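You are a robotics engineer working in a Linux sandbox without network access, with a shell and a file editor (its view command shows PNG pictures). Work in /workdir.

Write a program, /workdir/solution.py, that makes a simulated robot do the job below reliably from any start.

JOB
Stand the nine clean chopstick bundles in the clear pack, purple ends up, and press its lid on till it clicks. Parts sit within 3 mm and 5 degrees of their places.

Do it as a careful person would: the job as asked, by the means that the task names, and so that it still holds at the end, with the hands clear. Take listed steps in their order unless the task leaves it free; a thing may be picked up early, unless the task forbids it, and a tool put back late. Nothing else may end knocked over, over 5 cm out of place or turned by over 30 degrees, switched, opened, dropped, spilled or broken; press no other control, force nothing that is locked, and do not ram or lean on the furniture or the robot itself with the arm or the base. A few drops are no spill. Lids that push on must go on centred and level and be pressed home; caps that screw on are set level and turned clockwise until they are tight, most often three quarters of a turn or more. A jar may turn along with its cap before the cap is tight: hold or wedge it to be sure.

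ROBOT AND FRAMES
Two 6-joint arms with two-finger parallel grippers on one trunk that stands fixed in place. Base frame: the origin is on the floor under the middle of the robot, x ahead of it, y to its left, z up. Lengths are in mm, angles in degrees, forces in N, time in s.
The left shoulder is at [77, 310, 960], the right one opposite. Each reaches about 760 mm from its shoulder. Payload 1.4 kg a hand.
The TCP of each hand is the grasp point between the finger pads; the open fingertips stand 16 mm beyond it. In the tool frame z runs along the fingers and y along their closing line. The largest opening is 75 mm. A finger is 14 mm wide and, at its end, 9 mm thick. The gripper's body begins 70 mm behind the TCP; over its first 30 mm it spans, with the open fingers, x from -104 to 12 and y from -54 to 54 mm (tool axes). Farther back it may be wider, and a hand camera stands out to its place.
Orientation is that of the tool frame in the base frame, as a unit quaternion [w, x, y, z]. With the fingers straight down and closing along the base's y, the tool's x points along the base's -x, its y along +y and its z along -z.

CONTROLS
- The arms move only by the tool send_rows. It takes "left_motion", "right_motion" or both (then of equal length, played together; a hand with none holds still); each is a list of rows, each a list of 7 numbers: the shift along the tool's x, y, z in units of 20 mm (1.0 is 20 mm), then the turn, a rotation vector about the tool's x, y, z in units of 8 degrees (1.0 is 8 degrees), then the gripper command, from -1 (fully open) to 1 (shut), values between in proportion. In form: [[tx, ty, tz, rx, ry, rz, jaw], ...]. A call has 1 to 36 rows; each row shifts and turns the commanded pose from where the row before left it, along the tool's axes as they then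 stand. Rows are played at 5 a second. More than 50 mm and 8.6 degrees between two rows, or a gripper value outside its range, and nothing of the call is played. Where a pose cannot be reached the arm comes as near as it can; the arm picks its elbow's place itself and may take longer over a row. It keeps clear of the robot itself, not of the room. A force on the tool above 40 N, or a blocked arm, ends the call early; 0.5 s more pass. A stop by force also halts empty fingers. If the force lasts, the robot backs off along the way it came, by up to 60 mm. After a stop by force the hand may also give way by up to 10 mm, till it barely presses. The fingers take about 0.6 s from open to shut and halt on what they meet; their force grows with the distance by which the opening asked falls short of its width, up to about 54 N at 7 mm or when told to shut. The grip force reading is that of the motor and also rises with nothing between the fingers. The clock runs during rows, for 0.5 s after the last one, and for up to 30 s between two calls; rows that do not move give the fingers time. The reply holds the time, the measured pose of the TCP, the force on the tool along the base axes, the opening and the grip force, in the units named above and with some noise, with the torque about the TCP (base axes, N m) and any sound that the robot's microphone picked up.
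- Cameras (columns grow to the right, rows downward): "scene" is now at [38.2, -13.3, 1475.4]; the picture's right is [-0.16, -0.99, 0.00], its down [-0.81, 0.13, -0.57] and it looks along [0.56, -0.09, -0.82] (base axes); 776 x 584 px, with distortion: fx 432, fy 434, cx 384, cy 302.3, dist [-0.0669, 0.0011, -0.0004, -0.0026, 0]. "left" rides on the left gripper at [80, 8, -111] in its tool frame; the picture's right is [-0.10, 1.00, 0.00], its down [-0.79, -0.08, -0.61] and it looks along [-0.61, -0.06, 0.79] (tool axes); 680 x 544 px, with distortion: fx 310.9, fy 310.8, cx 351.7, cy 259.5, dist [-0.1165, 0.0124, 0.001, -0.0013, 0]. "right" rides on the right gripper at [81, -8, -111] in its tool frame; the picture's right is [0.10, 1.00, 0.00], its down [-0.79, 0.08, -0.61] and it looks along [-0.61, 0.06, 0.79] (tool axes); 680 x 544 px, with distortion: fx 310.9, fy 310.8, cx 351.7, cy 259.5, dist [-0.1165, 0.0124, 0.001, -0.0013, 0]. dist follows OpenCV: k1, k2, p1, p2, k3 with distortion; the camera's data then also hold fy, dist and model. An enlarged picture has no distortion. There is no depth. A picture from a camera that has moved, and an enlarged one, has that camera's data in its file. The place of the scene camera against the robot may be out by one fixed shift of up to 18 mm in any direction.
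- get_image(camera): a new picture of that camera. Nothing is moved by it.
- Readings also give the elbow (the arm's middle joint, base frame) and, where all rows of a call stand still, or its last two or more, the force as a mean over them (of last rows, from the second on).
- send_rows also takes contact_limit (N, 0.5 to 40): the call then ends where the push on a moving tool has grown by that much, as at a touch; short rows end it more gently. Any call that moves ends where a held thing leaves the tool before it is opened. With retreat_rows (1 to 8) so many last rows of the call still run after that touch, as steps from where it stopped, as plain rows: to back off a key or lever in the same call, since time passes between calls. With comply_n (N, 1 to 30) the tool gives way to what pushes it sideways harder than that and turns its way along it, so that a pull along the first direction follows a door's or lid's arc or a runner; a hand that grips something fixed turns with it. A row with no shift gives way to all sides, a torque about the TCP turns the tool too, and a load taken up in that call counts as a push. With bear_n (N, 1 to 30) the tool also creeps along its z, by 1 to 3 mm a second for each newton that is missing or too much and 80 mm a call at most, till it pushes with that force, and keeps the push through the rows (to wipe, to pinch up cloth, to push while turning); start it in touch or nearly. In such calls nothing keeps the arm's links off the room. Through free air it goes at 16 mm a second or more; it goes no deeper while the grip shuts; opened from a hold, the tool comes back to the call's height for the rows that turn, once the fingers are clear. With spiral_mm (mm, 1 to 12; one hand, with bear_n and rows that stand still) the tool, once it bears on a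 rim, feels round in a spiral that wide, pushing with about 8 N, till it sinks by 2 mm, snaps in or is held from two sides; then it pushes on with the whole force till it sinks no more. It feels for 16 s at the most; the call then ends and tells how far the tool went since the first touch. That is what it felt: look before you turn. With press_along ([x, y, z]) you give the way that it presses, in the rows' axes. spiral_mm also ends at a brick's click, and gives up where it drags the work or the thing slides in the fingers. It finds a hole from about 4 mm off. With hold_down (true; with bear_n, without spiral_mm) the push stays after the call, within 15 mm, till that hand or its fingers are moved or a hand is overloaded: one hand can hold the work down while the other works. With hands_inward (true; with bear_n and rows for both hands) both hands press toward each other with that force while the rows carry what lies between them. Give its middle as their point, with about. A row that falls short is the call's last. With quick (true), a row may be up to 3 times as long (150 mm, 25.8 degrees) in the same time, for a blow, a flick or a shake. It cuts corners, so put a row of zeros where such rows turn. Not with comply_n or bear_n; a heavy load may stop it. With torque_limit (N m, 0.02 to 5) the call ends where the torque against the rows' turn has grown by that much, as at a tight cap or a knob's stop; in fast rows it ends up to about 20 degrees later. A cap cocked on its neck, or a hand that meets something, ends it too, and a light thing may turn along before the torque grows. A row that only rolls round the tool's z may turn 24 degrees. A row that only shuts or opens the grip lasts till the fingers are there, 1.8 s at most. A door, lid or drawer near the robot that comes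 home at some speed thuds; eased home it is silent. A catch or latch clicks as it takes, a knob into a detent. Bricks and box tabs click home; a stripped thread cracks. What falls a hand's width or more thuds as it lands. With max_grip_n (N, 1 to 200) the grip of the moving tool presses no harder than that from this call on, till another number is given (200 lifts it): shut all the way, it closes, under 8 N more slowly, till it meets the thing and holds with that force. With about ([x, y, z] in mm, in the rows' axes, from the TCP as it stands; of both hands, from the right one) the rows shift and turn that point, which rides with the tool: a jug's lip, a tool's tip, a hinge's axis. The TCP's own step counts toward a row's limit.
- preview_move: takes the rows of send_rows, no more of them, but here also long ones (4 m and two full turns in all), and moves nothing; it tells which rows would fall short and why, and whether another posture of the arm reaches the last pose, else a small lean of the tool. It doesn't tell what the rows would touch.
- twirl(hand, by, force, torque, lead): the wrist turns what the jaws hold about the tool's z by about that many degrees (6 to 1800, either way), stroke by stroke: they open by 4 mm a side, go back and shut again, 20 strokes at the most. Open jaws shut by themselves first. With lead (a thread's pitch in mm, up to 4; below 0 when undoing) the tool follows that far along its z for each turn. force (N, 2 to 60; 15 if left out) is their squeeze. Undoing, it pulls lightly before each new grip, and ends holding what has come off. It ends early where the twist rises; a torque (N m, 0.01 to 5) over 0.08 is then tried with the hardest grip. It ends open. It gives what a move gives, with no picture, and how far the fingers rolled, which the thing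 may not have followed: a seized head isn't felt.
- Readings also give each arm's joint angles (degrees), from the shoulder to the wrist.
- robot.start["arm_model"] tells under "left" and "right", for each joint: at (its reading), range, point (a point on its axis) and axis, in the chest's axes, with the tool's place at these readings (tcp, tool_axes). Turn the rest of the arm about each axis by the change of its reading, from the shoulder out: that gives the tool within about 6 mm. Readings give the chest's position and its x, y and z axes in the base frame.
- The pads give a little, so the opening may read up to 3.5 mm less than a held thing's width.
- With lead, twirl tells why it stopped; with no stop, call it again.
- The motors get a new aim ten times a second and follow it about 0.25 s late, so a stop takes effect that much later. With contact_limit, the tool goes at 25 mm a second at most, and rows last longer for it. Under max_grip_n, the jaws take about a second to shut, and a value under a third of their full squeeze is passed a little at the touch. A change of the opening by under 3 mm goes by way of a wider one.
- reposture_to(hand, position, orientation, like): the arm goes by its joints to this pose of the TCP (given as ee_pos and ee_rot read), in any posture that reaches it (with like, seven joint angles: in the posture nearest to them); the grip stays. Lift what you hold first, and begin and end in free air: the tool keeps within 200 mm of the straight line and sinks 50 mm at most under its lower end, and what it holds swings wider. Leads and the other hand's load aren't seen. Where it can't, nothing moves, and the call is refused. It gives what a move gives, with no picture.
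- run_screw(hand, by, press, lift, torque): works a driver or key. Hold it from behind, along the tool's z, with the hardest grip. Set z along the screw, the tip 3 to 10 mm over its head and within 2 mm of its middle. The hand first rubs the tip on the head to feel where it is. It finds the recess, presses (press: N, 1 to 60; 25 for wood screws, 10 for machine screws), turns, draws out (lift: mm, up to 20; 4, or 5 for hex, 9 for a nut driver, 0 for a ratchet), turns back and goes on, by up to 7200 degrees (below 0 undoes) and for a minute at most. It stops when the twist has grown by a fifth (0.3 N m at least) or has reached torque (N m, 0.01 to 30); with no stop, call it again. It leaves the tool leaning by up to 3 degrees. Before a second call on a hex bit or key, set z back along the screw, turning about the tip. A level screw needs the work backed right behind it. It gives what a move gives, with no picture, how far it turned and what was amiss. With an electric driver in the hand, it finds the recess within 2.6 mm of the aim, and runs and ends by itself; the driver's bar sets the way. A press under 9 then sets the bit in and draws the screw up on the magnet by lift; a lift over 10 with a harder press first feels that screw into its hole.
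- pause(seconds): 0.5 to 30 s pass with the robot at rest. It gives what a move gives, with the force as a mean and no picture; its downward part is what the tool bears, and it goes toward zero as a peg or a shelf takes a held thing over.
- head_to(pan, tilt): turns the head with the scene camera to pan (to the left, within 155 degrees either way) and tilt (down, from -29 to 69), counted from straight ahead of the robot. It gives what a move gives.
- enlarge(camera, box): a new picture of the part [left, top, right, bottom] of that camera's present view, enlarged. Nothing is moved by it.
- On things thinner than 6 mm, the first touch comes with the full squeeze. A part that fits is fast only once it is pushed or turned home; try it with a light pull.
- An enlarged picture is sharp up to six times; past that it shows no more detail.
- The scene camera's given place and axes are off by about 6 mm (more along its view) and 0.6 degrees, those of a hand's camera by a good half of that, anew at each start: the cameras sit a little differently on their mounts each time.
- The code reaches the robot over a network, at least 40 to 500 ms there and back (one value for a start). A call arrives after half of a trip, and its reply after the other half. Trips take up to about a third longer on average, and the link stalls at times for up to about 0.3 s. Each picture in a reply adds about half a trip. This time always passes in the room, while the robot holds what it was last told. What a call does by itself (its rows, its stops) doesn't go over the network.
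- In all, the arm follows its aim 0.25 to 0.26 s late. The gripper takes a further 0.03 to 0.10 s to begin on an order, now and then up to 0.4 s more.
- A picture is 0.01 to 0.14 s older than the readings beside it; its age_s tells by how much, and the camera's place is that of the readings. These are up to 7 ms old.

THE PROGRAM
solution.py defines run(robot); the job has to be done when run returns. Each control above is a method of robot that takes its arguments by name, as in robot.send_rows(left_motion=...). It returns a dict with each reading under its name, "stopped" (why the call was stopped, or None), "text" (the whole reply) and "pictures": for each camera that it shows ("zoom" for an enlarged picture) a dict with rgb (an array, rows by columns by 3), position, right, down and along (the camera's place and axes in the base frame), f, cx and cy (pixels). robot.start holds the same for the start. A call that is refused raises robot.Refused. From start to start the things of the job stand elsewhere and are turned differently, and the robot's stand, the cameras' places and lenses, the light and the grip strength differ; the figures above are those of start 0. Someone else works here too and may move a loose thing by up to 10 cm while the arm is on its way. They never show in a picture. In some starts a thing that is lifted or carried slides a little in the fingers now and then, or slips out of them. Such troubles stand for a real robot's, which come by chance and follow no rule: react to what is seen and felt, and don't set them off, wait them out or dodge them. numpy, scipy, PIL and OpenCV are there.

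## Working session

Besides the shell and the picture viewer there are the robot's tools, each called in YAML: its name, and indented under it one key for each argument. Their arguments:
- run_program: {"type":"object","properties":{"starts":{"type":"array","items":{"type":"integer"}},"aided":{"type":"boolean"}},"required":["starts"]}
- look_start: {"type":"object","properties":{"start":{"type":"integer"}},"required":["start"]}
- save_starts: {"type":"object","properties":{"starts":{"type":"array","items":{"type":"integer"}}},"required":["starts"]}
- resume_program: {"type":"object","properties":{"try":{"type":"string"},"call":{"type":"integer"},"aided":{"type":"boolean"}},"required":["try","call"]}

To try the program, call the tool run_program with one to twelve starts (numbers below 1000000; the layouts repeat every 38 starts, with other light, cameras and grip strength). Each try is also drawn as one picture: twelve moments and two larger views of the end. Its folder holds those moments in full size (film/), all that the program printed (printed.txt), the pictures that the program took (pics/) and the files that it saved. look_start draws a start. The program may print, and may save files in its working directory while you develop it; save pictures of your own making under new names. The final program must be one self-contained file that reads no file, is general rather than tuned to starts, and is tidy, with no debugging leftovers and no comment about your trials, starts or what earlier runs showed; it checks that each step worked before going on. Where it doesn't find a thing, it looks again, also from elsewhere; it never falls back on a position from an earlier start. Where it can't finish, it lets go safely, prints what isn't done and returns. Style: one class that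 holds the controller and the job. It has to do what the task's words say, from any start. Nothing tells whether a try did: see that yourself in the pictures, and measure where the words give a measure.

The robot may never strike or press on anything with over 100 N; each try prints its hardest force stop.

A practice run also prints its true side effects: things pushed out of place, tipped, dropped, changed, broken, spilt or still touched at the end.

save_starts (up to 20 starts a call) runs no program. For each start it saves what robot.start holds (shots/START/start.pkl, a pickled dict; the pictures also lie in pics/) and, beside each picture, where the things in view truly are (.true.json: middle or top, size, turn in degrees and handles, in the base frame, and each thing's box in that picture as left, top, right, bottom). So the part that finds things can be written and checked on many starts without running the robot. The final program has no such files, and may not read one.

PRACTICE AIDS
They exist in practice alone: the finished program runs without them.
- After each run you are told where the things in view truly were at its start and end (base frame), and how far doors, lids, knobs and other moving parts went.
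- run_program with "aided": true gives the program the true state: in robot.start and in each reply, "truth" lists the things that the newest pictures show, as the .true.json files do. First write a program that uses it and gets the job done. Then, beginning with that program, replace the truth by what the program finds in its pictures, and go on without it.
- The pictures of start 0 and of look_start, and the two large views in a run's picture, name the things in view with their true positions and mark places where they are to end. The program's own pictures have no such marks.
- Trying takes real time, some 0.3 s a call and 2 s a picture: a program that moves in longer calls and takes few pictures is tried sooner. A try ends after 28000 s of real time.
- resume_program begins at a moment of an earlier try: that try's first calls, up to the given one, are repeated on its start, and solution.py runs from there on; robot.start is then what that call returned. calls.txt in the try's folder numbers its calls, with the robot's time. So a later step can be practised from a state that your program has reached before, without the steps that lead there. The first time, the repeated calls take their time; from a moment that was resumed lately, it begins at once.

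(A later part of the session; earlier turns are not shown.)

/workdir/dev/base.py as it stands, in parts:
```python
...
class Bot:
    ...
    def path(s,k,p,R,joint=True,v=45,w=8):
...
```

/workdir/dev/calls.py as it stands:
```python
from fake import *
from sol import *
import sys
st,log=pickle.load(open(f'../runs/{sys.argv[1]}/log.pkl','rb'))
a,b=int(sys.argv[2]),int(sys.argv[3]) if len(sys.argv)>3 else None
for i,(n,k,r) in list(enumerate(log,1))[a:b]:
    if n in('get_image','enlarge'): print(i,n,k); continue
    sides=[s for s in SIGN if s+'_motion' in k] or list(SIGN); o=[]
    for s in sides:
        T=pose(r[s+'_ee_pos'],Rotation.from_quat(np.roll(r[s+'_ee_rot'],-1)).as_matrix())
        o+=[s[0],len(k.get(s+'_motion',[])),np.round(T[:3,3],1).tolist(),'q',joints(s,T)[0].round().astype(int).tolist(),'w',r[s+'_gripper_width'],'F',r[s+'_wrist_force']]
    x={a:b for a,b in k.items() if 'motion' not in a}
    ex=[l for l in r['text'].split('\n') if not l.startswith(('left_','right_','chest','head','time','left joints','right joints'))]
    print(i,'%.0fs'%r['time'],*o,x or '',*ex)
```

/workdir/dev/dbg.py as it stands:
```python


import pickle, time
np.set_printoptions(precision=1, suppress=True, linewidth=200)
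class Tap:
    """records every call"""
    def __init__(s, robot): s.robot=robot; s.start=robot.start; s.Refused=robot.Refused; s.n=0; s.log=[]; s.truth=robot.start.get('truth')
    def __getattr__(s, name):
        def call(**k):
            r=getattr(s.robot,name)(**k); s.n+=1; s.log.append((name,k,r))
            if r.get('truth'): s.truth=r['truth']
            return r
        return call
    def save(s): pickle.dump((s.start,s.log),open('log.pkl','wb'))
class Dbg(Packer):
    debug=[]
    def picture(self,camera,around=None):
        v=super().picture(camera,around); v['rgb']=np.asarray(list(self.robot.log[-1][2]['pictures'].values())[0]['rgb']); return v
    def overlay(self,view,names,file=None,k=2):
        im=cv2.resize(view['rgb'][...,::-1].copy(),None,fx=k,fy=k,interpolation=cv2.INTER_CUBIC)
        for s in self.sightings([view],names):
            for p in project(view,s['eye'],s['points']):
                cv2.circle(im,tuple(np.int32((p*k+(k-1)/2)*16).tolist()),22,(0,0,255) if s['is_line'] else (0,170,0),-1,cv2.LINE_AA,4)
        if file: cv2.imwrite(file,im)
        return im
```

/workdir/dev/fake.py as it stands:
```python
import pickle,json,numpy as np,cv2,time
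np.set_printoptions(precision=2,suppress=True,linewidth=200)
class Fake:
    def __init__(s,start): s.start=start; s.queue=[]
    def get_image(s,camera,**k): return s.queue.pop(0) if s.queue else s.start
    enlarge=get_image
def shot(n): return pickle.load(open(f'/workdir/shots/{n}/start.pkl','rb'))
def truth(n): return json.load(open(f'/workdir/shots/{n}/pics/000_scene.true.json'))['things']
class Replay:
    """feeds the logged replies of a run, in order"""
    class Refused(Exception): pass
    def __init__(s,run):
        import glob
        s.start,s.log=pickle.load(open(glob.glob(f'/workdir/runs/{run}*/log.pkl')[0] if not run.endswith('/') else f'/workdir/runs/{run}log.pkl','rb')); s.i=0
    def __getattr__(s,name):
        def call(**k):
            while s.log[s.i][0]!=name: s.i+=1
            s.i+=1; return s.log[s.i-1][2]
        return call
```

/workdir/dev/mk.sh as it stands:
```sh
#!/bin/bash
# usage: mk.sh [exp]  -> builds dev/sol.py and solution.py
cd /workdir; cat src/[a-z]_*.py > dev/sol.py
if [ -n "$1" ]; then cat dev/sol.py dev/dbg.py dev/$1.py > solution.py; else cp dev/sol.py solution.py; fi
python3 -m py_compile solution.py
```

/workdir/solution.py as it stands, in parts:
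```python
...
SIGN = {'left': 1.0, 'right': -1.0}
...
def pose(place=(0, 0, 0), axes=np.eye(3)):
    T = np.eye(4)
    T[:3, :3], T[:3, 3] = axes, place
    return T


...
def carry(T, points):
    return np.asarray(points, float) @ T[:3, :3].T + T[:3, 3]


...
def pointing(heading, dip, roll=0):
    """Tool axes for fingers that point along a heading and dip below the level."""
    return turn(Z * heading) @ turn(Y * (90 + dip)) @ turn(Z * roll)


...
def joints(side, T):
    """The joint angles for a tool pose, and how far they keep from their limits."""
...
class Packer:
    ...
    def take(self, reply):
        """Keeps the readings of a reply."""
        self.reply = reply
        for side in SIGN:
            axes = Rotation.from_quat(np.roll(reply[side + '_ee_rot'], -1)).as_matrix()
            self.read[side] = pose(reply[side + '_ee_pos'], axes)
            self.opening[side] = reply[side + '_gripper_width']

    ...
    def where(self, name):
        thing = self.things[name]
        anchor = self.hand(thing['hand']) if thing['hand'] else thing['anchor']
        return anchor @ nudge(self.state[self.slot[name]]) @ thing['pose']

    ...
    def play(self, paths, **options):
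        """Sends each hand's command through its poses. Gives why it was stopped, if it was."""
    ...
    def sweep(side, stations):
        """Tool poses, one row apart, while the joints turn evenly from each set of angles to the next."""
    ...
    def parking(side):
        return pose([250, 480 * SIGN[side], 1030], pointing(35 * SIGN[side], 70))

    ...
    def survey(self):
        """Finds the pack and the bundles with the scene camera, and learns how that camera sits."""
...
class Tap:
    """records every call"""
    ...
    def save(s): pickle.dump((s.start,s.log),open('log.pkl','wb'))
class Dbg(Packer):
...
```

View /workdir/pics/m.png

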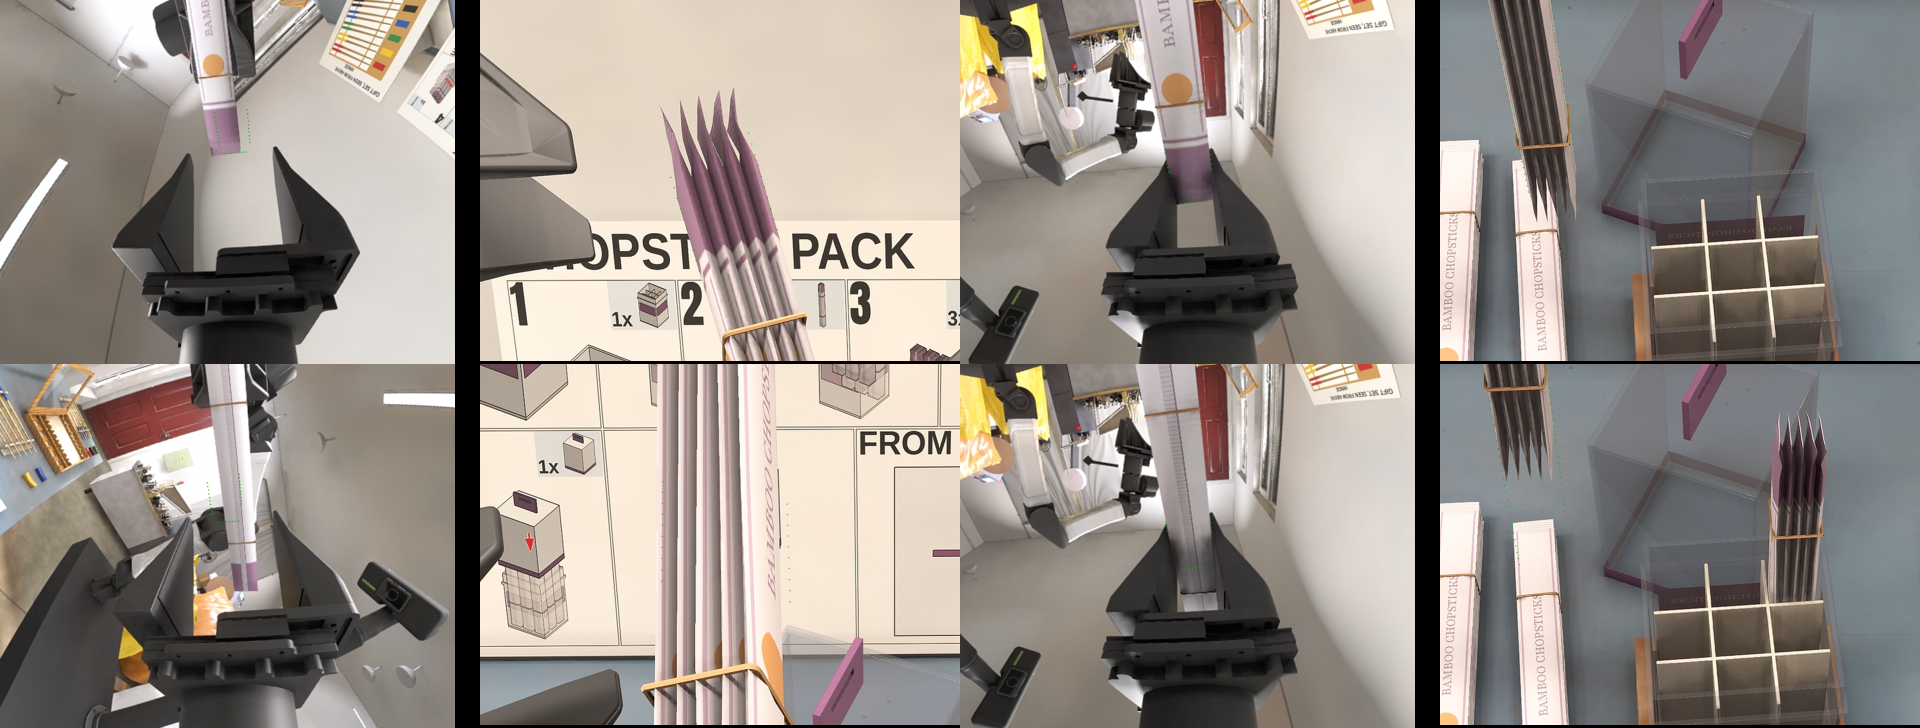

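```bash
cd /workdir/dev && cat > exp_c.py <<'E'
def run(robot):
    t=Tap(robot); P=Dbg(t); side='left'
    P.play({s: P.sweep(s,[joints(s,T)[0] for T in (P.command[s],P.parking(s))]) for s in SIGN})
    G=pose([450,-50,1200],pointing(-90,5)); foot=[210,0,18]
    P.play({side:P.sweep(side,[joints(side,T)[0] for T in (P.command[side],G)])})
    def off(): return carry(P.read[side],foot)-carry(P.command[side],foot)
    def step(d,n,still=0,**k):
        c=P.command[side]; p=[pose(np.array(d)*(i+1)/n)@c for i in range(n)]; P.play({side:p+p[-1:]*still},**k); return off()
    def show(tag,L): print(tag,'|'.join(' '.join('%.1f'%v for v in c) for c in np.array(L).T))
    L=[off()]
    for i in range(2): P.take(t.pause(seconds=1.0)); L.append(off())
    L+=[step([0,0,0],1) for i in range(3)]; show('rest',L)
    show('2x1',[step([0,0,-2],1) for i in range(10)])
    show('5x1',[step([0,0,-5],1) for i in range(7)])
    step([0,0,55],4)
    show('5x5',[step([0,0,-5],5) for i in range(7)])
    step([0,0,35],4)
    show('5x1+4',[step([0,0,-5],1,4) for i in range(7)])
    step([0,0,35],4)
    show('5x5 lim',[step([0,0,-5],5,contact_limit=15) for i in range(7)])
    t.save()
E
./mk.sh exp_c; cat > r4.py <<'E'
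import sys; sys.path.insert(0,'..')
from fake import *
import solution as S
from solution import *
R=Replay('011_start0/'); P=S.Dbg(S.Tap(R)); P.survey()
print({n[-2:]:(P.where(n)[:2,3].round().tolist(),round(float(P.shares[n]),2)) for n in P.things})
E
python3 r4.py; python3 calls.py 011_start0 57 70
```

```text
{'ck': ([427.0, -38.0], 0.96), ' 0': ([475.0, 248.0], 1.0), ' 1': ([505.0, -157.0], 0.99), ' 2': ([490.0, 136.0], 0.92), ' 3': ([471.0, 80.0], 0.98), ' 4': ([489.0, -266.0], 0.97), ' 5': ([475.0, -208.0], 0.57), ' 6': ([540.0, -386.0], 1.0), ' 7': ([468.0, 187.0], 0.98), ' 8': ([451.0, -325.0], 1.0), ' 9': ([458.0, 296.0], 0.98)}
58 get_image {'camera': 'right'}
59 103s r 4 [502.1, -278.9, 792.6] q [3, 50, 76, 47, -2, 1] w 37.9 F [1.0, 0.3, 1.3] 
60 104s r 1 [495.0, -279.0, 785.5] q [3, 50, 78, 46, -2, 1] w 37.9 F [-0.6, -0.2, -0.2] 
61 105s r 1 [496.4, -279.0, 786.4] q [3, 50, 77, 47, -2, 1] w 37.9 F [-1.1, 0.6, -0.6] 
62 106s r 1 [496.9, -278.9, 786.6] q [3, 50, 77, 47, -2, 1] w 37.9 F [-0.5, -0.4, 0.4] 
63 107s r 4 [498.3, -278.5, 763.0] q [4, 52, 79, 42, -2, 1] w 37.9 F [-2.4, 0.1, 0.5] 
64 108s r 1 [496.2, -278.7, 758.4] q [4, 53, 79, 42, -2, 1] w 37.9 F [-0.4, -0.1, -0.1] 
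65 109s r 3 [496.1, -278.8, 758.3] q [4, 53, 79, 42, -2, 1] w 24.6 F [-1.0, -0.4, 0.2] 
66 110s r 3 [495.2, -279.9, 808.4] q [3, 49, 74, 52, -2, 1] w 24.6 F [0.5, -0.3, -0.8] 
67 118s r 20 [422.8, -11.3, 1243.1] q [19, 17, 59, 41, 53, 57] w 24.6 F [-1.0, -0.9, -0.3] 
68 124s l 28 [320.0, 49.1, 1215.9] q [-25, -22, 144, -63, -56, 67] w 60.1 F [-0.6, 0.1, 0.4] 
69 get_image {'camera': 'left'}
70 enlarge {'camera': 'scene', 'box': [273, 133, 403, 230]}
```

run_program:
  starts: [27]

```text
start 27: the program ran to its end; ended at 63 s after 48 calls; force stops 0; side effects: none; picture: runs/012_start27/film.png
truly, at the start (base frame, mm): chopstick bundle middle [394.0, 48.0, 752.0], turned -93.0 degrees; chopstick bundle middle [371.0, 115.0, 752.0], turned -92.0 degrees; chopstick bundle middle [357.0, 183.0, 752.0], turned -91.0 degrees; chopstick bundle middle [383.0, 236.0, 752.0], turned -91.0 degrees; chopstick bundle middle [374.0, 292.0, 752.0], turned -89.0 degrees; chopstick bundle middle [359.0, -156.0, 752.0], turned -80.0 degrees; chopstick bundle middle [409.0, -285.0, 752.0], turned -87.0 degrees; chopstick bundle middle [382.0, -333.0, 752.0], turned -90.0 degrees; chopstick bundle middle [379.0, -406.0, 752.0], turned -89.0 degrees; clear lid middle [471.0, -51.0, 822.0], turned -87.0 degrees; clear pack middle [335.0, -50.0, 818.0], turned -90.0 degrees; spoilt bundle middle [383.0, -224.0, 752.0], turned -89.0 degrees; leaflet middle [691.0, -61.0, 873.0], turned -75.0 degrees
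truly, at the end (base frame, mm): chopstick bundle middle [394.0, 48.0, 752.0], turned -93.0 degrees; chopstick bundle middle [371.0, 115.0, 752.0], turned -92.0 degrees; chopstick bundle middle [357.0, 183.0, 752.0], turned -91.0 degrees; chopstick bundle middle [383.0, 236.0, 752.0], turned -91.0 degrees; chopstick bundle middle [374.0, 292.0, 752.0], turned -89.0 degrees; chopstick bundle middle [359.0, -156.0, 752.0], turned -80.0 degrees; chopstick bundle middle [409.0, -285.0, 752.0], turned -87.0 degrees; chopstick bundle middle [382.0, -333.0, 752.0], turned -90.0 degrees; chopstick bundle middle [379.0, -406.0, 752.0], turned -89.0 degrees; clear lid middle [471.0, -51.0, 822.0], turned -87.0 degrees; yellow chopstick rest middle [270.0, -505.0, 748.0], turned 5.0 degrees; blue chopstick rest middle [270.0, -575.0, 748.0], turned -6.0 degrees; green chopstick middle [450.0, -489.0, 758.0], turned 0.0 degrees; red chopstick middle [450.0, -517.0, 758.0], turned 0.0 degrees; black chopstick middle [450.0, -545.0, 758.0], turned 0.0 degrees; clear pack middle [335.0, -50.0, 818.0], turned -90.0 degrees
rest -4.3 -4.2 -4.4 -4.4 -4.2 -4.1|2.8 2.6 2.8 2.8 2.6 2.5|1.3 1.3 1.4 1.4 1.4 1.4
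2x1 -3.3 -2.9 -1.6 -1.8 -1.1 -1.4 -1.3 -1.0 -1.1 -0.7|2.7 2.1 1.7 2.1 1.2 0.6 1.2 1.4 0.9 1.6|3.5 5.0 5.4 3.8 3.8 2.8 0.4 0.7 1.1 1.1
5x1 -1.5 -1.5 -1.5 -0.8 -1.3 -1.6 -1.6|0.9 1.3 0.7 1.4 1.6 1.3 1.5|-1.7 -3.2 -4.4 -4.4 -5.5 -6.0 -7.0
5x5 -1.4 -1.1 0.1 -1.3 -1.4 -1.4 -1.5|0.5 1.1 1.4 1.4 0.7 1.1 1.1|3.5 0.2 -2.4 -4.3 -4.9 -5.5 -5.4
5x1+4 -0.8 -2.6 -1.9 -1.0 -1.6 -1.5 -1.5|0.5 1.4 1.4 0.8 0.8 0.7 0.7|5.4 1.1 -0.6 -2.4 -5.6 -6.7 -5.7
5x5 lim -1.2 -1.3 -0.8 -1.2 -0.3 -0.2 -1.8|1.5 1.2 0.5 1.5 0.5 1.1 1.3|3.5 2.0 -0.6 -2.3 -1.2 -4.0 -5.8
```

```bash
cd /workdir; ls -la . src dev; wc -l src/*.py; cat src/a_head.py
```

```text
.:
total 80
drwxr-xr-x  9 agent agent  4096 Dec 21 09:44 .
drwxr-xr-x 22 root  root   4096 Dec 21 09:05 ..
drwxr-xr-x  2 agent agent  4096 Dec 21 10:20 __pycache__
drwxr-xr-x  2 agent agent  4096 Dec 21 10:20 dev
drwxr-xr-x  2 agent agent  4096 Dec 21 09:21 pics
drwxr-xr-x 23 agent agent  4096 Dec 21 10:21 runs
drwxr-xr-x 40 agent agent  4096 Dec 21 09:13 shots
-rw-r--r--  1 agent agent 42870 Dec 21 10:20 solution.py
drwxr-xr-x  2 agent agent  4096 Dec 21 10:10 src
drwxr-xr-x  3 agent agent  4096 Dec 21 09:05 start0

dev:
total 252
drwxr-xr-x 2 agent agent   4096 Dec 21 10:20 .
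drwxr-xr-x 9 agent agent   4096 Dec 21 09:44 ..
-rw-r--r-- 1 agent agent   3601 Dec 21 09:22 base.py
-rw-r--r-- 1 agent agent   1690 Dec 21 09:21 boxcal.py
-rw-r--r-- 1 agent agent 102930 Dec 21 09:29 cal.pkl
-rw-r--r-- 1 agent agent    867 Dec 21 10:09 calls.py
-rw-r--r-- 1 agent agent   1196 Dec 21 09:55 dbg.py
-rw-r--r-- 1 agent agent    745 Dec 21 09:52 exp_a.py
-rw-r--r-- 1 agent agent    743 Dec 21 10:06 exp_b.py
-rw-r--r-- 1 agent agent   1130 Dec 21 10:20 exp_c.py
-rw-r--r-- 1 agent agent   1195 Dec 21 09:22 exp_cal.py
-rw-r--r-- 1 agent agent   1042 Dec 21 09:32 exp_j.py
-rw-r--r-- 1 agent agent    906 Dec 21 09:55 fake.py
-rw-r--r-- 1 agent agent   2185 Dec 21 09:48 ho.py
-rw-r--r-- 1 agent agent   2252 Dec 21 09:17 ik.py
-rw-r--r-- 1 agent agent   1098 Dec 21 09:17 kin.py
-rw-r--r-- 1 agent agent   2949 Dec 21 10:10 kinsim.py
-rwxr-xr-x 1 agent agent    257 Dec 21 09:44 mk.sh
-rw-r--r-- 1 agent agent    762 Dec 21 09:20 mont.py
-rw-r--r-- 1 agent agent    498 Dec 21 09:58 r1.py
-rw-r--r-- 1 agent agent    579 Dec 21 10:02 r2.py
-rw-r--r-- 1 agent agent   1127 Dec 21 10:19 r3.py
-rw-r--r-- 1 agent agent    252 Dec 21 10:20 r4.py
-rw-r--r-- 1 agent agent  40544 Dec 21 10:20 sol.py
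-rw-r--r-- 1 agent agent   1460 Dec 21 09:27 t1.py
-rw-r--r-- 1 agent agent   2041 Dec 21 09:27 t2.py
-rw-r--r-- 1 agent agent   1815 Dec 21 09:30 t3.py
-rw-r--r-- 1 agent agent   4573 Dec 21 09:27 vis.py

src:
total 60
drwxr-xr-x 2 agent agent  4096 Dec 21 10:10 .
drwxr-xr-x 9 agent agent  4096 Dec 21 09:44 ..
-rw-r--r-- 1 agent agent  9196 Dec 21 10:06 a_head.py
-rw-r--r-- 1 agent agent  2784 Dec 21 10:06 b_edges.py
-rw-r--r-- 1 agent agent 12049 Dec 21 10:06 c_core.py
-rw-r--r-- 1 agent agent  5396 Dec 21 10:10 d_move.py
-rw-r--r-- 1 agent agent  1852 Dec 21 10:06 e_survey.py
-rw-r--r-- 1 agent agent  6362 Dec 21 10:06 f_pick.py
-rw-r--r-- 1 agent agent  2905 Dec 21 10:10 g_fill.py
  215 src/a_head.py
   54 src/b_edges.py
  219 src/c_core.py
  103 src/d_move.py
   30 src/e_survey.py
  118 src/f_pick.py
   53 src/g_fill.py
  792 total
"""Stands nine chopstick bundles in their pack, purple ends up, and presses the lid on.

Lengths are in mm and angles in degrees. A pose is a 4 x 4 matrix in the base frame.
A bundle's z points to its purple end and its x runs across the flat sleeves.
The pack and the lid have their origin on the table, z up, and the lid's x along its tab.
"""
import itertools

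import cv2
import numpy as np
from scipy import ndimage
from scipy.spatial.transform import Rotation

SIGN = {'left': 1.0, 'right': -1.0}
OTHER = {'left': 'right', 'right': 'left'}
TABLE = 740.0
PITCH = 31.0            # from cell to cell
DIVIDER_TOP = 129.0     # heights above the table
PACK_RIM = 148.0
PACK_FLOOR = 10.0
HALF_LENGTH = 120.0     # of a bundle
SAG = np.array([0.05, 0.08, 0.23, 0.85])        # how far the joints yield unread, for each N m
PLAY = [0.4] * 3 + [0.1] * 3                    # what no model of the arm foretells
X, Y, Z = np.eye(3)
inv = np.linalg.inv
norm = np.linalg.norm


def turn(vector):
    return cv2.Rodrigues(np.radians(np.asarray(vector, float)))[0]


def pose(place=(0, 0, 0), axes=np.eye(3)):
    T = np.eye(4)
    T[:3, :3], T[:3, 3] = axes, place
    return T


def nudge(step):
    """The pose for three shifts and a rotation vector."""
    return pose(step[:3], turn(step[3:6]))


def gap(A, B):
    """The step that leads from pose A to pose B, along A's axes."""
    D = inv(A) @ B
    return np.r_[D[:3, 3], Rotation.from_matrix(D[:3, :3]).as_rotvec(degrees=True)]


def carry(T, points):
    return np.asarray(points, float) @ T[:3, :3].T + T[:3, 3]


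def unit(vectors):
    return vectors / (norm(vectors, axis=-1, keepdims=True) + 1e-12)


def pointing(heading, dip, roll=0):
    """Tool axes for fingers that point along a heading and dip below the level."""
    return turn(Z * heading) @ turn(Y * (90 + dip)) @ turn(Z * roll)


def box(T, x, y, z):
    """A solid, as its middle's pose and its half sizes, from three spans along T's axes."""
    spans = np.array([x, y, z], float)
    return T @ pose(spans.mean(1)), np.abs(np.diff(spans)[:, 0]) / 2


def links(side, q):
    """The tool's pose, and the four points from shoulder to wrist, at these joint angles."""
    axes, place, points = turn(Z * q[0]), np.array([60, 300 * SIGN[side], 960]), []
    for bend, link in zip((0, q[1], q[2] - 90, q[3]), ([20, 0, 0], [0, 0, 264], [245, 0, 60], [74, 0, 0])):
        axes = axes @ turn(Y * bend)
        place = place + axes @ link
        points.append(place)
    axes = axes @ pointing(q[4], 0, q[5])
    return pose(place + axes @ [44, 0, 166.3], axes), np.array(points)


def joints(side, T):
    """The joint angles for a tool pose, and how far they keep from their limits."""
    upper, fore = 264, np.hypot(245, 60)
    wrist = carry(T, [-44, 0, -166.3]) - [60, 300 * SIGN[side], 960]
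    swing = np.degrees(np.arctan2(wrist[1], wrist[0]))
    axes = turn(Z * -swing) @ T[:3, :3]
    dip = np.arctan2(-axes[2, 2], axes[0, 2])
    out, up = norm(wrist[:2]) - 20 - 74 * np.cos(dip), wrist[2] + 74 * np.sin(dip)
    span = np.hypot(out, up)
    bend = np.arccos(np.clip((span ** 2 - upper ** 2 - fore ** 2) / (2 * upper * fore), -1, 1))
    shoulder = np.degrees(np.arctan2(out, up) - np.arctan2(fore * np.sin(bend), upper + fore * np.cos(bend)))
    elbow = np.degrees(bend + np.arctan2(60, 245))
    pitch = np.degrees(dip) + 90 - shoulder - elbow
    yaw = np.degrees(np.arcsin(np.clip(axes[1, 2], -1, 1)))
    below = np.array([-np.sin(dip), 0, -np.cos(dip)])
    roll = np.degrees(np.arctan2(-below @ axes[:, 1], below @ axes[:, 0]))
    margin = min(118 - shoulder, shoulder + 88, 175 - elbow, upper + fore - span - 4,
                 88 - abs(pitch), 88 - abs(yaw), 118 - abs(roll), 100 - abs(swing))
    return np.array([swing, shoulder, elbow, pitch, yaw, roll]), margin


def weight_torques(side, q):
    """Roughly what the arm's weight asks of its second to fifth joint, in N m."""
    T, P = links(side, q)
    across = turn(Z * q[0]) @ Y
    axes = [across, across, across, np.cross(unit(P[3] - P[2]), across)]
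    places = np.array([(P[0] + P[1]) / 2, (P[1] + P[2]) / 2, P[3], P[3] + T[:3, :3] @ [6, 0, 58]])
    weights = np.array([1.2, 1.0, 0.4, 0.95])[:, None] * -9.8e-3 * Z
    return np.array([np.cross(places[j:] - P[j], weights[j:]).sum(0) @ axes[j] for j in range(4)])


def hand_solids(T, opening):
    half = opening / 2
    solids = [box(T, (-104, 12), (-max(half + 17, 44), max(half + 17, 44)), (-100, -70)),
              box(T, (-82, -6), (-38, 38), (-200, -100)), box(T, (10, 96), (-22, 22), (-135, -97))]
    for way in (1, -1):
        for back, thick, span in ((10, 10, (-4, 16)), (32, 13, (-30, -4)), (70, 16, (-70, -30))):
            solids.append(box(T, (-back, 7), (way * half, way * (half + thick)), span))
    return solids


def arm_solids(side, T):
    q = joints(side, T)[0]
    P, across, solids = links(side, q)[1], turn(Z * q[0]) @ Y, []
    for a, b, r in zip(P, P[1:], (45, 42, 34)):
        along = unit(b - a)
        solids.append(box(pose(a, np.c_[along, across, np.cross(along, across)]),
                          (-r, norm(b - a) + r), (-r, r), (-r, r)))
    return solids


def thing_solids(kind, T):
    if kind == 'pack':
        return [box(T, (-52, 52), (-52, 52), (0, PACK_RIM)), box(T, (-63, 63), (-63, 63), (0, 42))]
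    if kind == 'lid':
        return [box(T, (-52, 52), (-52, 52), (0, 140)), box(T, (-28, 28), (-3, 3), (140, 165))]
    return [box(T, (-12, 12), (-13, 13), (-HALF_LENGTH, HALF_LENGTH))]


def cloud(solids):
    """Points that fill the solids."""
    points = []
    for T, half in solids:
        steps = [np.linspace(-h, h, 2 + int(h / 14)) for h in half]
        points.append(carry(T, np.stack(np.meshgrid(*steps), -1).reshape(-1, 3)))
    return np.vstack(points)


def clearance(points, solids):
    frames, halves = map(np.array, zip(*solids))
    beyond = np.abs((points - frames[:, None, :3, 3]) @ frames[:, :3, :3]) - halves[:, None]
    return (norm(np.maximum(beyond, 0), axis=2) + np.minimum(beyond.max(2), 0)).min()


def hidden(points, eye, solids):
    """Which points lie behind a solid, as seen from the eye."""
    frames, halves = map(np.array, zip(*solids))
    start = (eye - frames[:, None, :3, 3]) @ frames[:, :3, :3]
    ray = (points - eye) @ frames[:, :3, :3] + 1e-9
    a, b = (-halves[:, None] - start) / ray, (halves[:, None] - start) / ray
    enter, leave = np.minimum(a, b).max(2), np.maximum(a, b).min(2)
    return ((enter < leave) & (enter > 0) & (enter < 1)).any(0)


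def camera_pose(shot):
    u, _, v = np.linalg.svd(np.c_[shot['right'], shot['down'], shot['along']])
    return pose(shot['position'], u @ v)


def project(view, eye, points):
    """The pixels of points in a view whose camera has the pose eye."""
    x, y, z = np.moveaxis((points - eye[:3, 3]) @ eye[:3, :3], -1, 0)
    x, y = x / np.maximum(z, 1), y / np.maximum(z, 1)
    k1, k2, p1, p2 = view['dist'][:4]
    r = np.minimum(x * x + y * y, 4)
    gain = 1 + k1 * r + k2 * r * r
    bent = [x * gain + 2 * p1 * x * y + p2 * (r + 2 * x * x), y * gain + p1 * (r + 2 * y * y) + 2 * p2 * x * y]
    return np.stack(bent, -1) * view['focal'] + view['centre']


def sample(image, pixels):
    """A one-channel image at these pixels; NaN outside it."""
    flat = np.float32(pixels).reshape(-1, 2)
    padded = np.pad(flat, ((0, -len(flat) % 1024), (0, 0))).reshape(-1, 1024, 2)
    values = cv2.remap(image, padded, None, cv2.INTER_LINEAR, borderValue=np.nan)
    return values.ravel()[:len(flat)].reshape(pixels.shape[:-1])


def layers(rgb):
    """How bright, how purple, how warm and how wooden each pixel is."""
    red, green, blue = np.moveaxis(np.log(cv2.GaussianBlur(np.float32(rgb), (0, 0), 0.7) + 12), 2, 0)
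    purple = np.minimum((red + blue) / 2 - green, 2 * (blue - green) + 0.15)
    return {'bright': np.float32(rgb[..., 0]) / max(np.percentile(rgb[..., 0], 99), 100).astype(np.float32),
            'purple': np.clip(np.minimum(purple, 2 * (red - green) + 0.1) * 3, -0.1, 1),
            'warm': np.clip((red - blue) * 2.5, -0.6, 0.5),
            'wood': np.clip(np.minimum(red - green, green - blue) * 4 - 0.3, 0, 1)}


def strokes(start, end, outward, count):
    """Points along a straight edge, each followed by the edge's direction and its outward normal."""
    points = np.linspace(start, end, count)
    return np.c_[points, np.tile(np.r_[unit(np.subtract(end, start)), outward], (count, 1))]


def find_edges(profiles, offsets, pixel, is_line):
    """Where each profile falls from bright to dark, or has a thin line, and whether it clearly does."""
    step = offsets[1] - offsets[0]
    blur = max(0.8, 0.8 * pixel / step)
    strength = -2.5 * blur ** (1 + is_line) * ndimage.gaussian_filter1d(
        profiles, blur, axis=1, order=1 + is_line, mode='nearest')
    best = np.clip((strength * np.exp(-0.4 * (offsets / offsets[-1]) ** 2)).argmax(1), 1, len(offsets) - 2)
    before, peak, after = (strength[np.arange(len(best)), best + i] for i in (-1, 0, 1))
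    shift = np.clip(0.5 * (before - after) / np.minimum(before - 2 * peak + after, -1e-9), -1, 1)
    return offsets[best] + shift * step, (peak > 0.04) & (best > 1) & (best < len(offsets) - 2)
```

```bash
cd /workdir; cat src/b_edges.py src/c_core.py
```

```text
def outlines(kind, eye, held):
    """The edges by which a thing is measured from an eye in its own frame, as (layer, is_line, strokes)."""
    if kind == 'pack':
        lines = [strokes(a * 44 + b * o + Z * DIVIDER_TOP, -a * 44 + b * o + Z * DIVIDER_TOP, b, 18)
                 for a, b in ((X, Y), (Y, X)) for o in (-PITCH / 2, PITCH / 2)]
        return [('bright', True, np.vstack(lines))]
    if kind == 'lid':
        return []
    corners = np.array([[x, y, 0] for x, y in itertools.product((-1, 1), (-1, 1))])
    corners = np.vstack([corners * [10, 13.1, 0], corners * [12.3, 8, 0]])
    bearing = np.cross(unit(corners - eye * [1, 1, 0]), unit(-eye * [1, 1, 0]))[:, 2]
    rims = corners[[bearing.argmin(), bearing.argmax()]]

    def silhouette(first, last, count):
        return [strokes(rim + Z * first, rim + Z * last, unit(rim - rims.mean(0)), count) for rim in rims]

    def end(way, face):
        return strokes([face, -9, 120.3 * way], [face, 9, 120.3 * way], Z * way, 8)

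    face, facing = 10 * np.sign(eye[0]), abs(eye[0]) > 0.8 * abs(eye[1])
    if held:
        top = [end(1, face if eye[2] < HALF_LENGTH else -face)] if facing else []
        found = [('purple', False, np.vstack(silhouette(84, 112, 10) + top))]
        return found + [('warm', False, np.vstack(silhouette(-108, 10, 24)))] * int(eye[2] > 300)
    sides = [strokes([face, 13.1 * s, -114], [face, 13.1 * s, 72], Y * s, 28) for s in (1, -1)
             if eye[1] * s - 13 < 0.03 * abs(eye[0])]
    found = [('purple', False, np.vstack(silhouette(86, 114, 5)))]
    return found + [('bright', False, np.vstack(sides + [end(1, face), end(-1, face)]))] * int(facing)


def bundle_pattern(strip):
    """A bright bar with dark flanks and ends."""
    body = [strip('bright', 22, (a, 0), (a + 100, 0), 18) for a in (-110, 10)]
    flanks = [strip('bright', 22, (-105, 19 * s), (105, 19 * s), 6) for s in (1, -1)]
    ends = [strip('bright', 22, (126 * s, 0), (134 * s, 0), 12) for s in (1, -1)]
    return np.mean(body, 0) - 0.7 * np.max(flanks, 0) - 0.3 * np.mean(ends, 0)


def pack_pattern(strip):
    """Four thin bright dividers, crossed, behind a wooden bar."""
    lines = []
    for a, b in (np.eye(2), np.eye(2)[::-1]):
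        for offset in (-PITCH / 2, PITCH / 2):
            on, *beside = (strip('bright', DIVIDER_TOP, a * 42 + b * (offset + d), -a * 42 + b * (offset + d), 2)
                           for d in (0, -5, 5))
            lines.append(on - np.max(beside, 0))
    return np.min(lines, 0) + np.mean(lines, 0) + 0.2 * strip('wood', 30, (-58, -55), (-58, 55), 10)


def lying(place, heading):
    """The pose of a bundle that lies flat on the table, its purple end along the heading."""
    return pose([*place[:2], TABLE + 12.5], turn(Z * heading) @ np.c_[Z, -Y, X])


class Trouble(Exception):
    """A step of the job did not work."""


class Packer:
    """The job, with one joint estimate of where the things are and of how far off the arms and cameras read."""

    def __init__(self, robot):
        self.robot = robot
        self.read, self.opening = {}, {}
        self.take(robot.start)
        self.lens = {side: inv(self.read[side]) @ camera_pose(robot.start['pictures'][side]) for side in SIGN}
        self.state, self.cover, self.slot = np.zeros(0), np.zeros((0, 0)), {}
        self.things = {}
        self.random = np.random.default_rng(0)
        self.command = dict(self.read)
        self.jaw = {side: -1.0 for side in SIGN}
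        self.restart('scene', [9] * 3 + [0.7] * 3)
        for side in SIGN:
            self.restart(side, [1, 1, 1, 2.5, 2.5, 2.5] + [0.06, 0.06, 0.15, 0.25] + [7] * 3 + [0.9] * 3)
            self.restart(side + ' camera', [2.5] * 3 + [0.3] * 3)
            self.restart(side + ' play', PLAY)

    # ------------------------------------------------------------------ what is known

    def restart(self, name, spread):
        """Sets a part of the state to zero, with this uncertainty."""
        if name not in self.slot:
            self.slot[name] = np.arange(len(spread)) + len(self.state)
            self.state, self.cover = np.pad(self.state, (0, len(spread))), np.pad(self.cover, (0, len(spread)))
        self.fade(name, spread, 0)

    def fade(self, name, spread, keep):
        """Keeps only a share of what is known of a part of the state."""
        part = self.slot[name]
        self.state[part] *= keep
        self.cover[part] *= keep
        self.cover[:, part] *= keep
        self.cover[part, part] += (1 - keep ** 2) * np.square(spread)

    def doubt(self, name, spread):
        self.cover[self.slot[name], self.slot[name]] += np.square(spread)

    def take(self, reply):
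        """Keeps the readings of a reply."""
        self.reply = reply
        for side in SIGN:
            axes = Rotation.from_quat(np.roll(reply[side + '_ee_rot'], -1)).as_matrix()
            self.read[side] = pose(reply[side + '_ee_pos'], axes)
            self.opening[side] = reply[side + '_gripper_width']

    def hand(self, side, read=None):
        """Where the tool truly is at a reading."""
        read = self.read[side] if read is None else read
        q = joints(side, read)[0]
        error = self.state[self.slot[side]]
        sag = np.r_[0, (error[6:10] + SAG) * weight_torques(side, q), 0]
        mount = pose([60, 300 * SIGN[side], 960])
        arm = mount @ nudge(error[10:]) @ inv(mount) @ links(side, q + error[:6] + sag)[0]
        return arm @ inv(links(side, q)[0]) @ read @ nudge(self.state[self.slot[side + ' play']])

    def eye(self, view):
        """Where a view's camera truly is."""
        name = view['camera']
        if name == 'scene':
            error = self.state[self.slot[name]]
            return pose(view['pose'][:3, 3] + error[:3], turn(error[3:]) @ view['pose'][:3, :3])
        return self.hand(name) @ self.lens[name] @ nudge(self.state[self.slot[name + ' camera']])

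    def where(self, name):
        thing = self.things[name]
        anchor = self.hand(thing['hand']) if thing['hand'] else thing['anchor']
        return anchor @ nudge(self.state[self.slot[name]]) @ thing['pose']

    def note(self, name, kind, T, spread=(6, 6, 0.3, 0.2, 0.2, 3)):
        """Records a thing that rests at about this pose."""
        self.things[name] = {'kind': kind, 'hand': None, 'anchor': pose(T[:3, 3]), 'pose': pose(axes=T[:3, :3])}
        self.restart(name, spread)

    def held(self, name):
        """The pose of a held thing in its tool's frame."""
        return nudge(self.state[self.slot[name]]) @ self.things[name]['pose']

    def held_by(self, side):
        return [name for name, thing in self.things.items() if thing['hand'] == side]

    def solids(self, without=()):
        """The things and the arms as boxes."""
        solids = [box(pose(), (-400, 160), (-420, 420), (0, 895)), box(pose(), (-100, 20), (-60, 60), (0, 1400))]
        for name, thing in self.things.items():
            if name not in without:
                solids += thing_solids(thing['kind'], self.where(name))
        for side in set(SIGN) - set(without):
            solids += hand_solids(self.hand(side), self.opening[side]) + arm_solids(side, self.read[side])
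        return solids

    # ------------------------------------------------------------------ seeing

    def picture(self, camera, around=None):
        """A new view; an enlarged one if points are given that it has to show."""
        if around is None:
            reply = self.robot.get_image(camera=camera)
        else:
            pixels = project(self.whole, self.eye(self.whole), around)
            size = np.array(self.whole['bright'].shape[::-1])
            half = size * np.clip(np.ptp(pixels, axis=0) / size, 1 / 6, 1).max() / 2
            middle = np.clip((pixels.min(0) + pixels.max(0)) / 2, half, size - half)
            reply = self.robot.enlarge(camera=camera, box=[int(v) for v in np.r_[middle - half, middle + half]])
        shot = reply['pictures'][camera if around is None else 'zoom']
        if camera in SIGN:
            self.read[camera] = camera_pose(shot) @ inv(self.lens[camera])
        return dict(layers(np.asarray(shot['rgb'])), camera=camera, pose=camera_pose(shot),
                    focal=[shot['f'], shot.get('fy', shot['f'])], centre=[shot['cx'], shot['cy']],
                    dist=shot.get('dist', np.zeros(4)))

    def linearise(self, function, parts):
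        """A pose, and how it shifts and turns about the origin with each number of the state."""
        T = function()
        slopes = np.zeros((6, len(self.state)))
        for i in np.concatenate([self.slot[part] for part in parts]):
            self.state[i] += 1e-3
            D = function() @ inv(T)
            self.state[i] -= 1e-3
            slopes[:, i] = np.r_[D[:3, 3], D[2, 1], D[0, 2], D[1, 0]] / 1e-3
        return T, slopes

    def sightings(self, views, names):
        """For each view and thing, the points of its edges that should show."""
        def arm(side):
            return [side, side + ' play'] if side in SIGN else []

        poses = {name: self.linearise(lambda: self.where(name), [name] + arm(self.things[name]['hand']))
                 for name in names}
        solids = self.solids(without=names)
        own = {name: thing_solids(self.things[name]['kind'], poses[name][0]) for name in names}
        for view in views:
            camera = view['camera']
            parts = arm(camera) + [camera + ' camera' if camera in SIGN else camera]
            eye, eye_slopes = self.linearise(lambda: self.eye(view), parts)
            for name, (T, slopes) in poses.items():
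                others = solids + [solid for other in names if other != name for solid in own[other]]
                thing = self.things[name]
                for layer, is_line, edge in outlines(thing['kind'], carry(inv(T), eye[:3, 3]), thing['hand']):
                    points = carry(T, edge[:, :3])
                    across = unit(np.cross(points - eye[:3, 3], edge[:, 3:6] @ T[:3, :3].T))
                    across *= np.sign(np.sum(across * (edge[:, 6:] @ T[:3, :3].T), 1, keepdims=True) + 1e-9)
                    shown = np.isfinite(sample(view[layer], project(view, eye, points)))
                    shown &= ~hidden(points, eye[:3, 3], others)
                    if shown.any():
                        yield dict(name=name, view=view, eye=eye, image=view[layer], is_line=is_line,
                                   points=points[shown], across=across[shown], slopes=slopes - eye_slopes)

    def search(self, views, names, cover):
        """Jumps to the one of many likely states whose outlines fit the views best."""
        steps = self.random.multivariate_normal(np.zeros(len(cover)), cover, 3000, method='eigh')
        score = np.zeros(len(steps))
        for seen in self.sightings(views, names):
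            if not seen['is_line']:
                twist = (steps @ seen['slopes'].T)[:, None]
                points = seen['points'] + twist[..., :3] + np.cross(twist[..., 3:], seen['points'])
                image = cv2.GaussianBlur(seen['image'], (0, 0), 1.5)
                inner, outer = (sample(image, project(seen['view'], seen['eye'], points + seen['across'] * d))
                                for d in (-5, 5))
                score += np.nansum(inner - outer, 1)
        self.state += steps[score.argmax()]

    def measure(self, views, names, reaches=(5, 3, 2, 2), rough=False):
        """Corrects the state by the edges of these things. Gives the share of each one's edges that fits."""
        before, firmness = self.state.copy(), inv(self.cover)
        for share in (1.6, 0.4, 0.1) if rough else ():
            self.search(views, names, self.cover * share)
        for reach in reaches:
            slopes, misses, noise, found, owner = [np.zeros((0, len(before)))], [], [], [], []
            for seen in self.sightings(views, names):
                points, across = seen['points'], seen['across']
                pixel = norm(points - seen['eye'][:3, 3], axis=1) / seen['view']['focal'][0]
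                offsets = np.linspace(-1, 1, 41) * (reach + 1.5 * np.median(pixel))
                profiles = sample(seen['image'], project(
                    seen['view'], seen['eye'], points[:, None] + across[:, None] * offsets[:, None]))
                miss, clear = find_edges(np.nan_to_num(profiles), offsets, np.median(pixel), seen['is_line'])
                slopes.append(np.c_[across, np.cross(points, across)] @ seen['slopes'])
                misses += list(miss)
                noise += list(np.maximum(np.hypot(0.35, 0.35 * pixel), reach / 5))
                found += list(clear & np.isfinite(profiles).all(1))
                owner += [seen['name']] * len(points)
            slopes, misses, noise, found = np.vstack(slopes), np.array(misses), np.array(noise), np.array(found, bool)
            step = np.zeros(len(before))
            for _ in range(10):
                weight = 0.2 * found / noise ** 2 / (1 + ((misses - slopes @ step) / noise) ** 2) ** 1.5
                firmer = firmness + slopes.T @ (slopes * weight[:, None])
                step = np.linalg.solve(firmer, slopes.T @ (weight * misses) - firmness @ (self.state - before))
            self.state += step
        self.cover = inv(firmer)
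        fits = found & (np.abs(misses - slopes @ step) < 2 * noise)
        mine = {name: np.array([o == name for o in owner], bool) for name in names}
        return {name: fits[mask].mean() for name, mask in mine.items() if mask.sum() >= 10}

    def scan(self, view, score, angles, middle, size):
        """Searches the table for a pattern of strips. Gives its matches, best first, as (score, place, angle)."""
        x, y = np.meshgrid(*[np.arange(-s / 2, s / 2, 2) + m for m, s in zip(middle, size)], indexing='ij')
        eye, flats = self.eye(view), {}

        def strip(layer, height, start, end, width):
            if (layer, height) not in flats:
                points = np.stack([x, y, np.full_like(x, TABLE + height)], -1)
                flats[layer, height] = np.nan_to_num(sample(view[layer], project(view, eye, points)))
            kernel = np.zeros((141, 141), np.uint8)
            ends = [np.int32((turn(Z * angle)[:2, :2] @ p / 2 + 70)[::-1] * 16).tolist() for p in (start, end)]
            cv2.line(kernel, *ends, 255, max(1, width // 2 - 1), cv2.LINE_AA, 4)
            return cv2.filter2D(flats[layer, height], -1, np.float32(kernel) / kernel.sum())

        best, turned = np.full(x.shape, -np.inf), np.zeros(x.shape)
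        for angle in angles:
            value = score(strip)
            turned[value > best] = angle
            best = np.maximum(best, value)
        peaks = np.nonzero(best == ndimage.maximum_filter(best, 15))
        return sorted(zip(best[peaks], np.c_[x[peaks], y[peaks]].tolist(), turned[peaks]), reverse=True)
```

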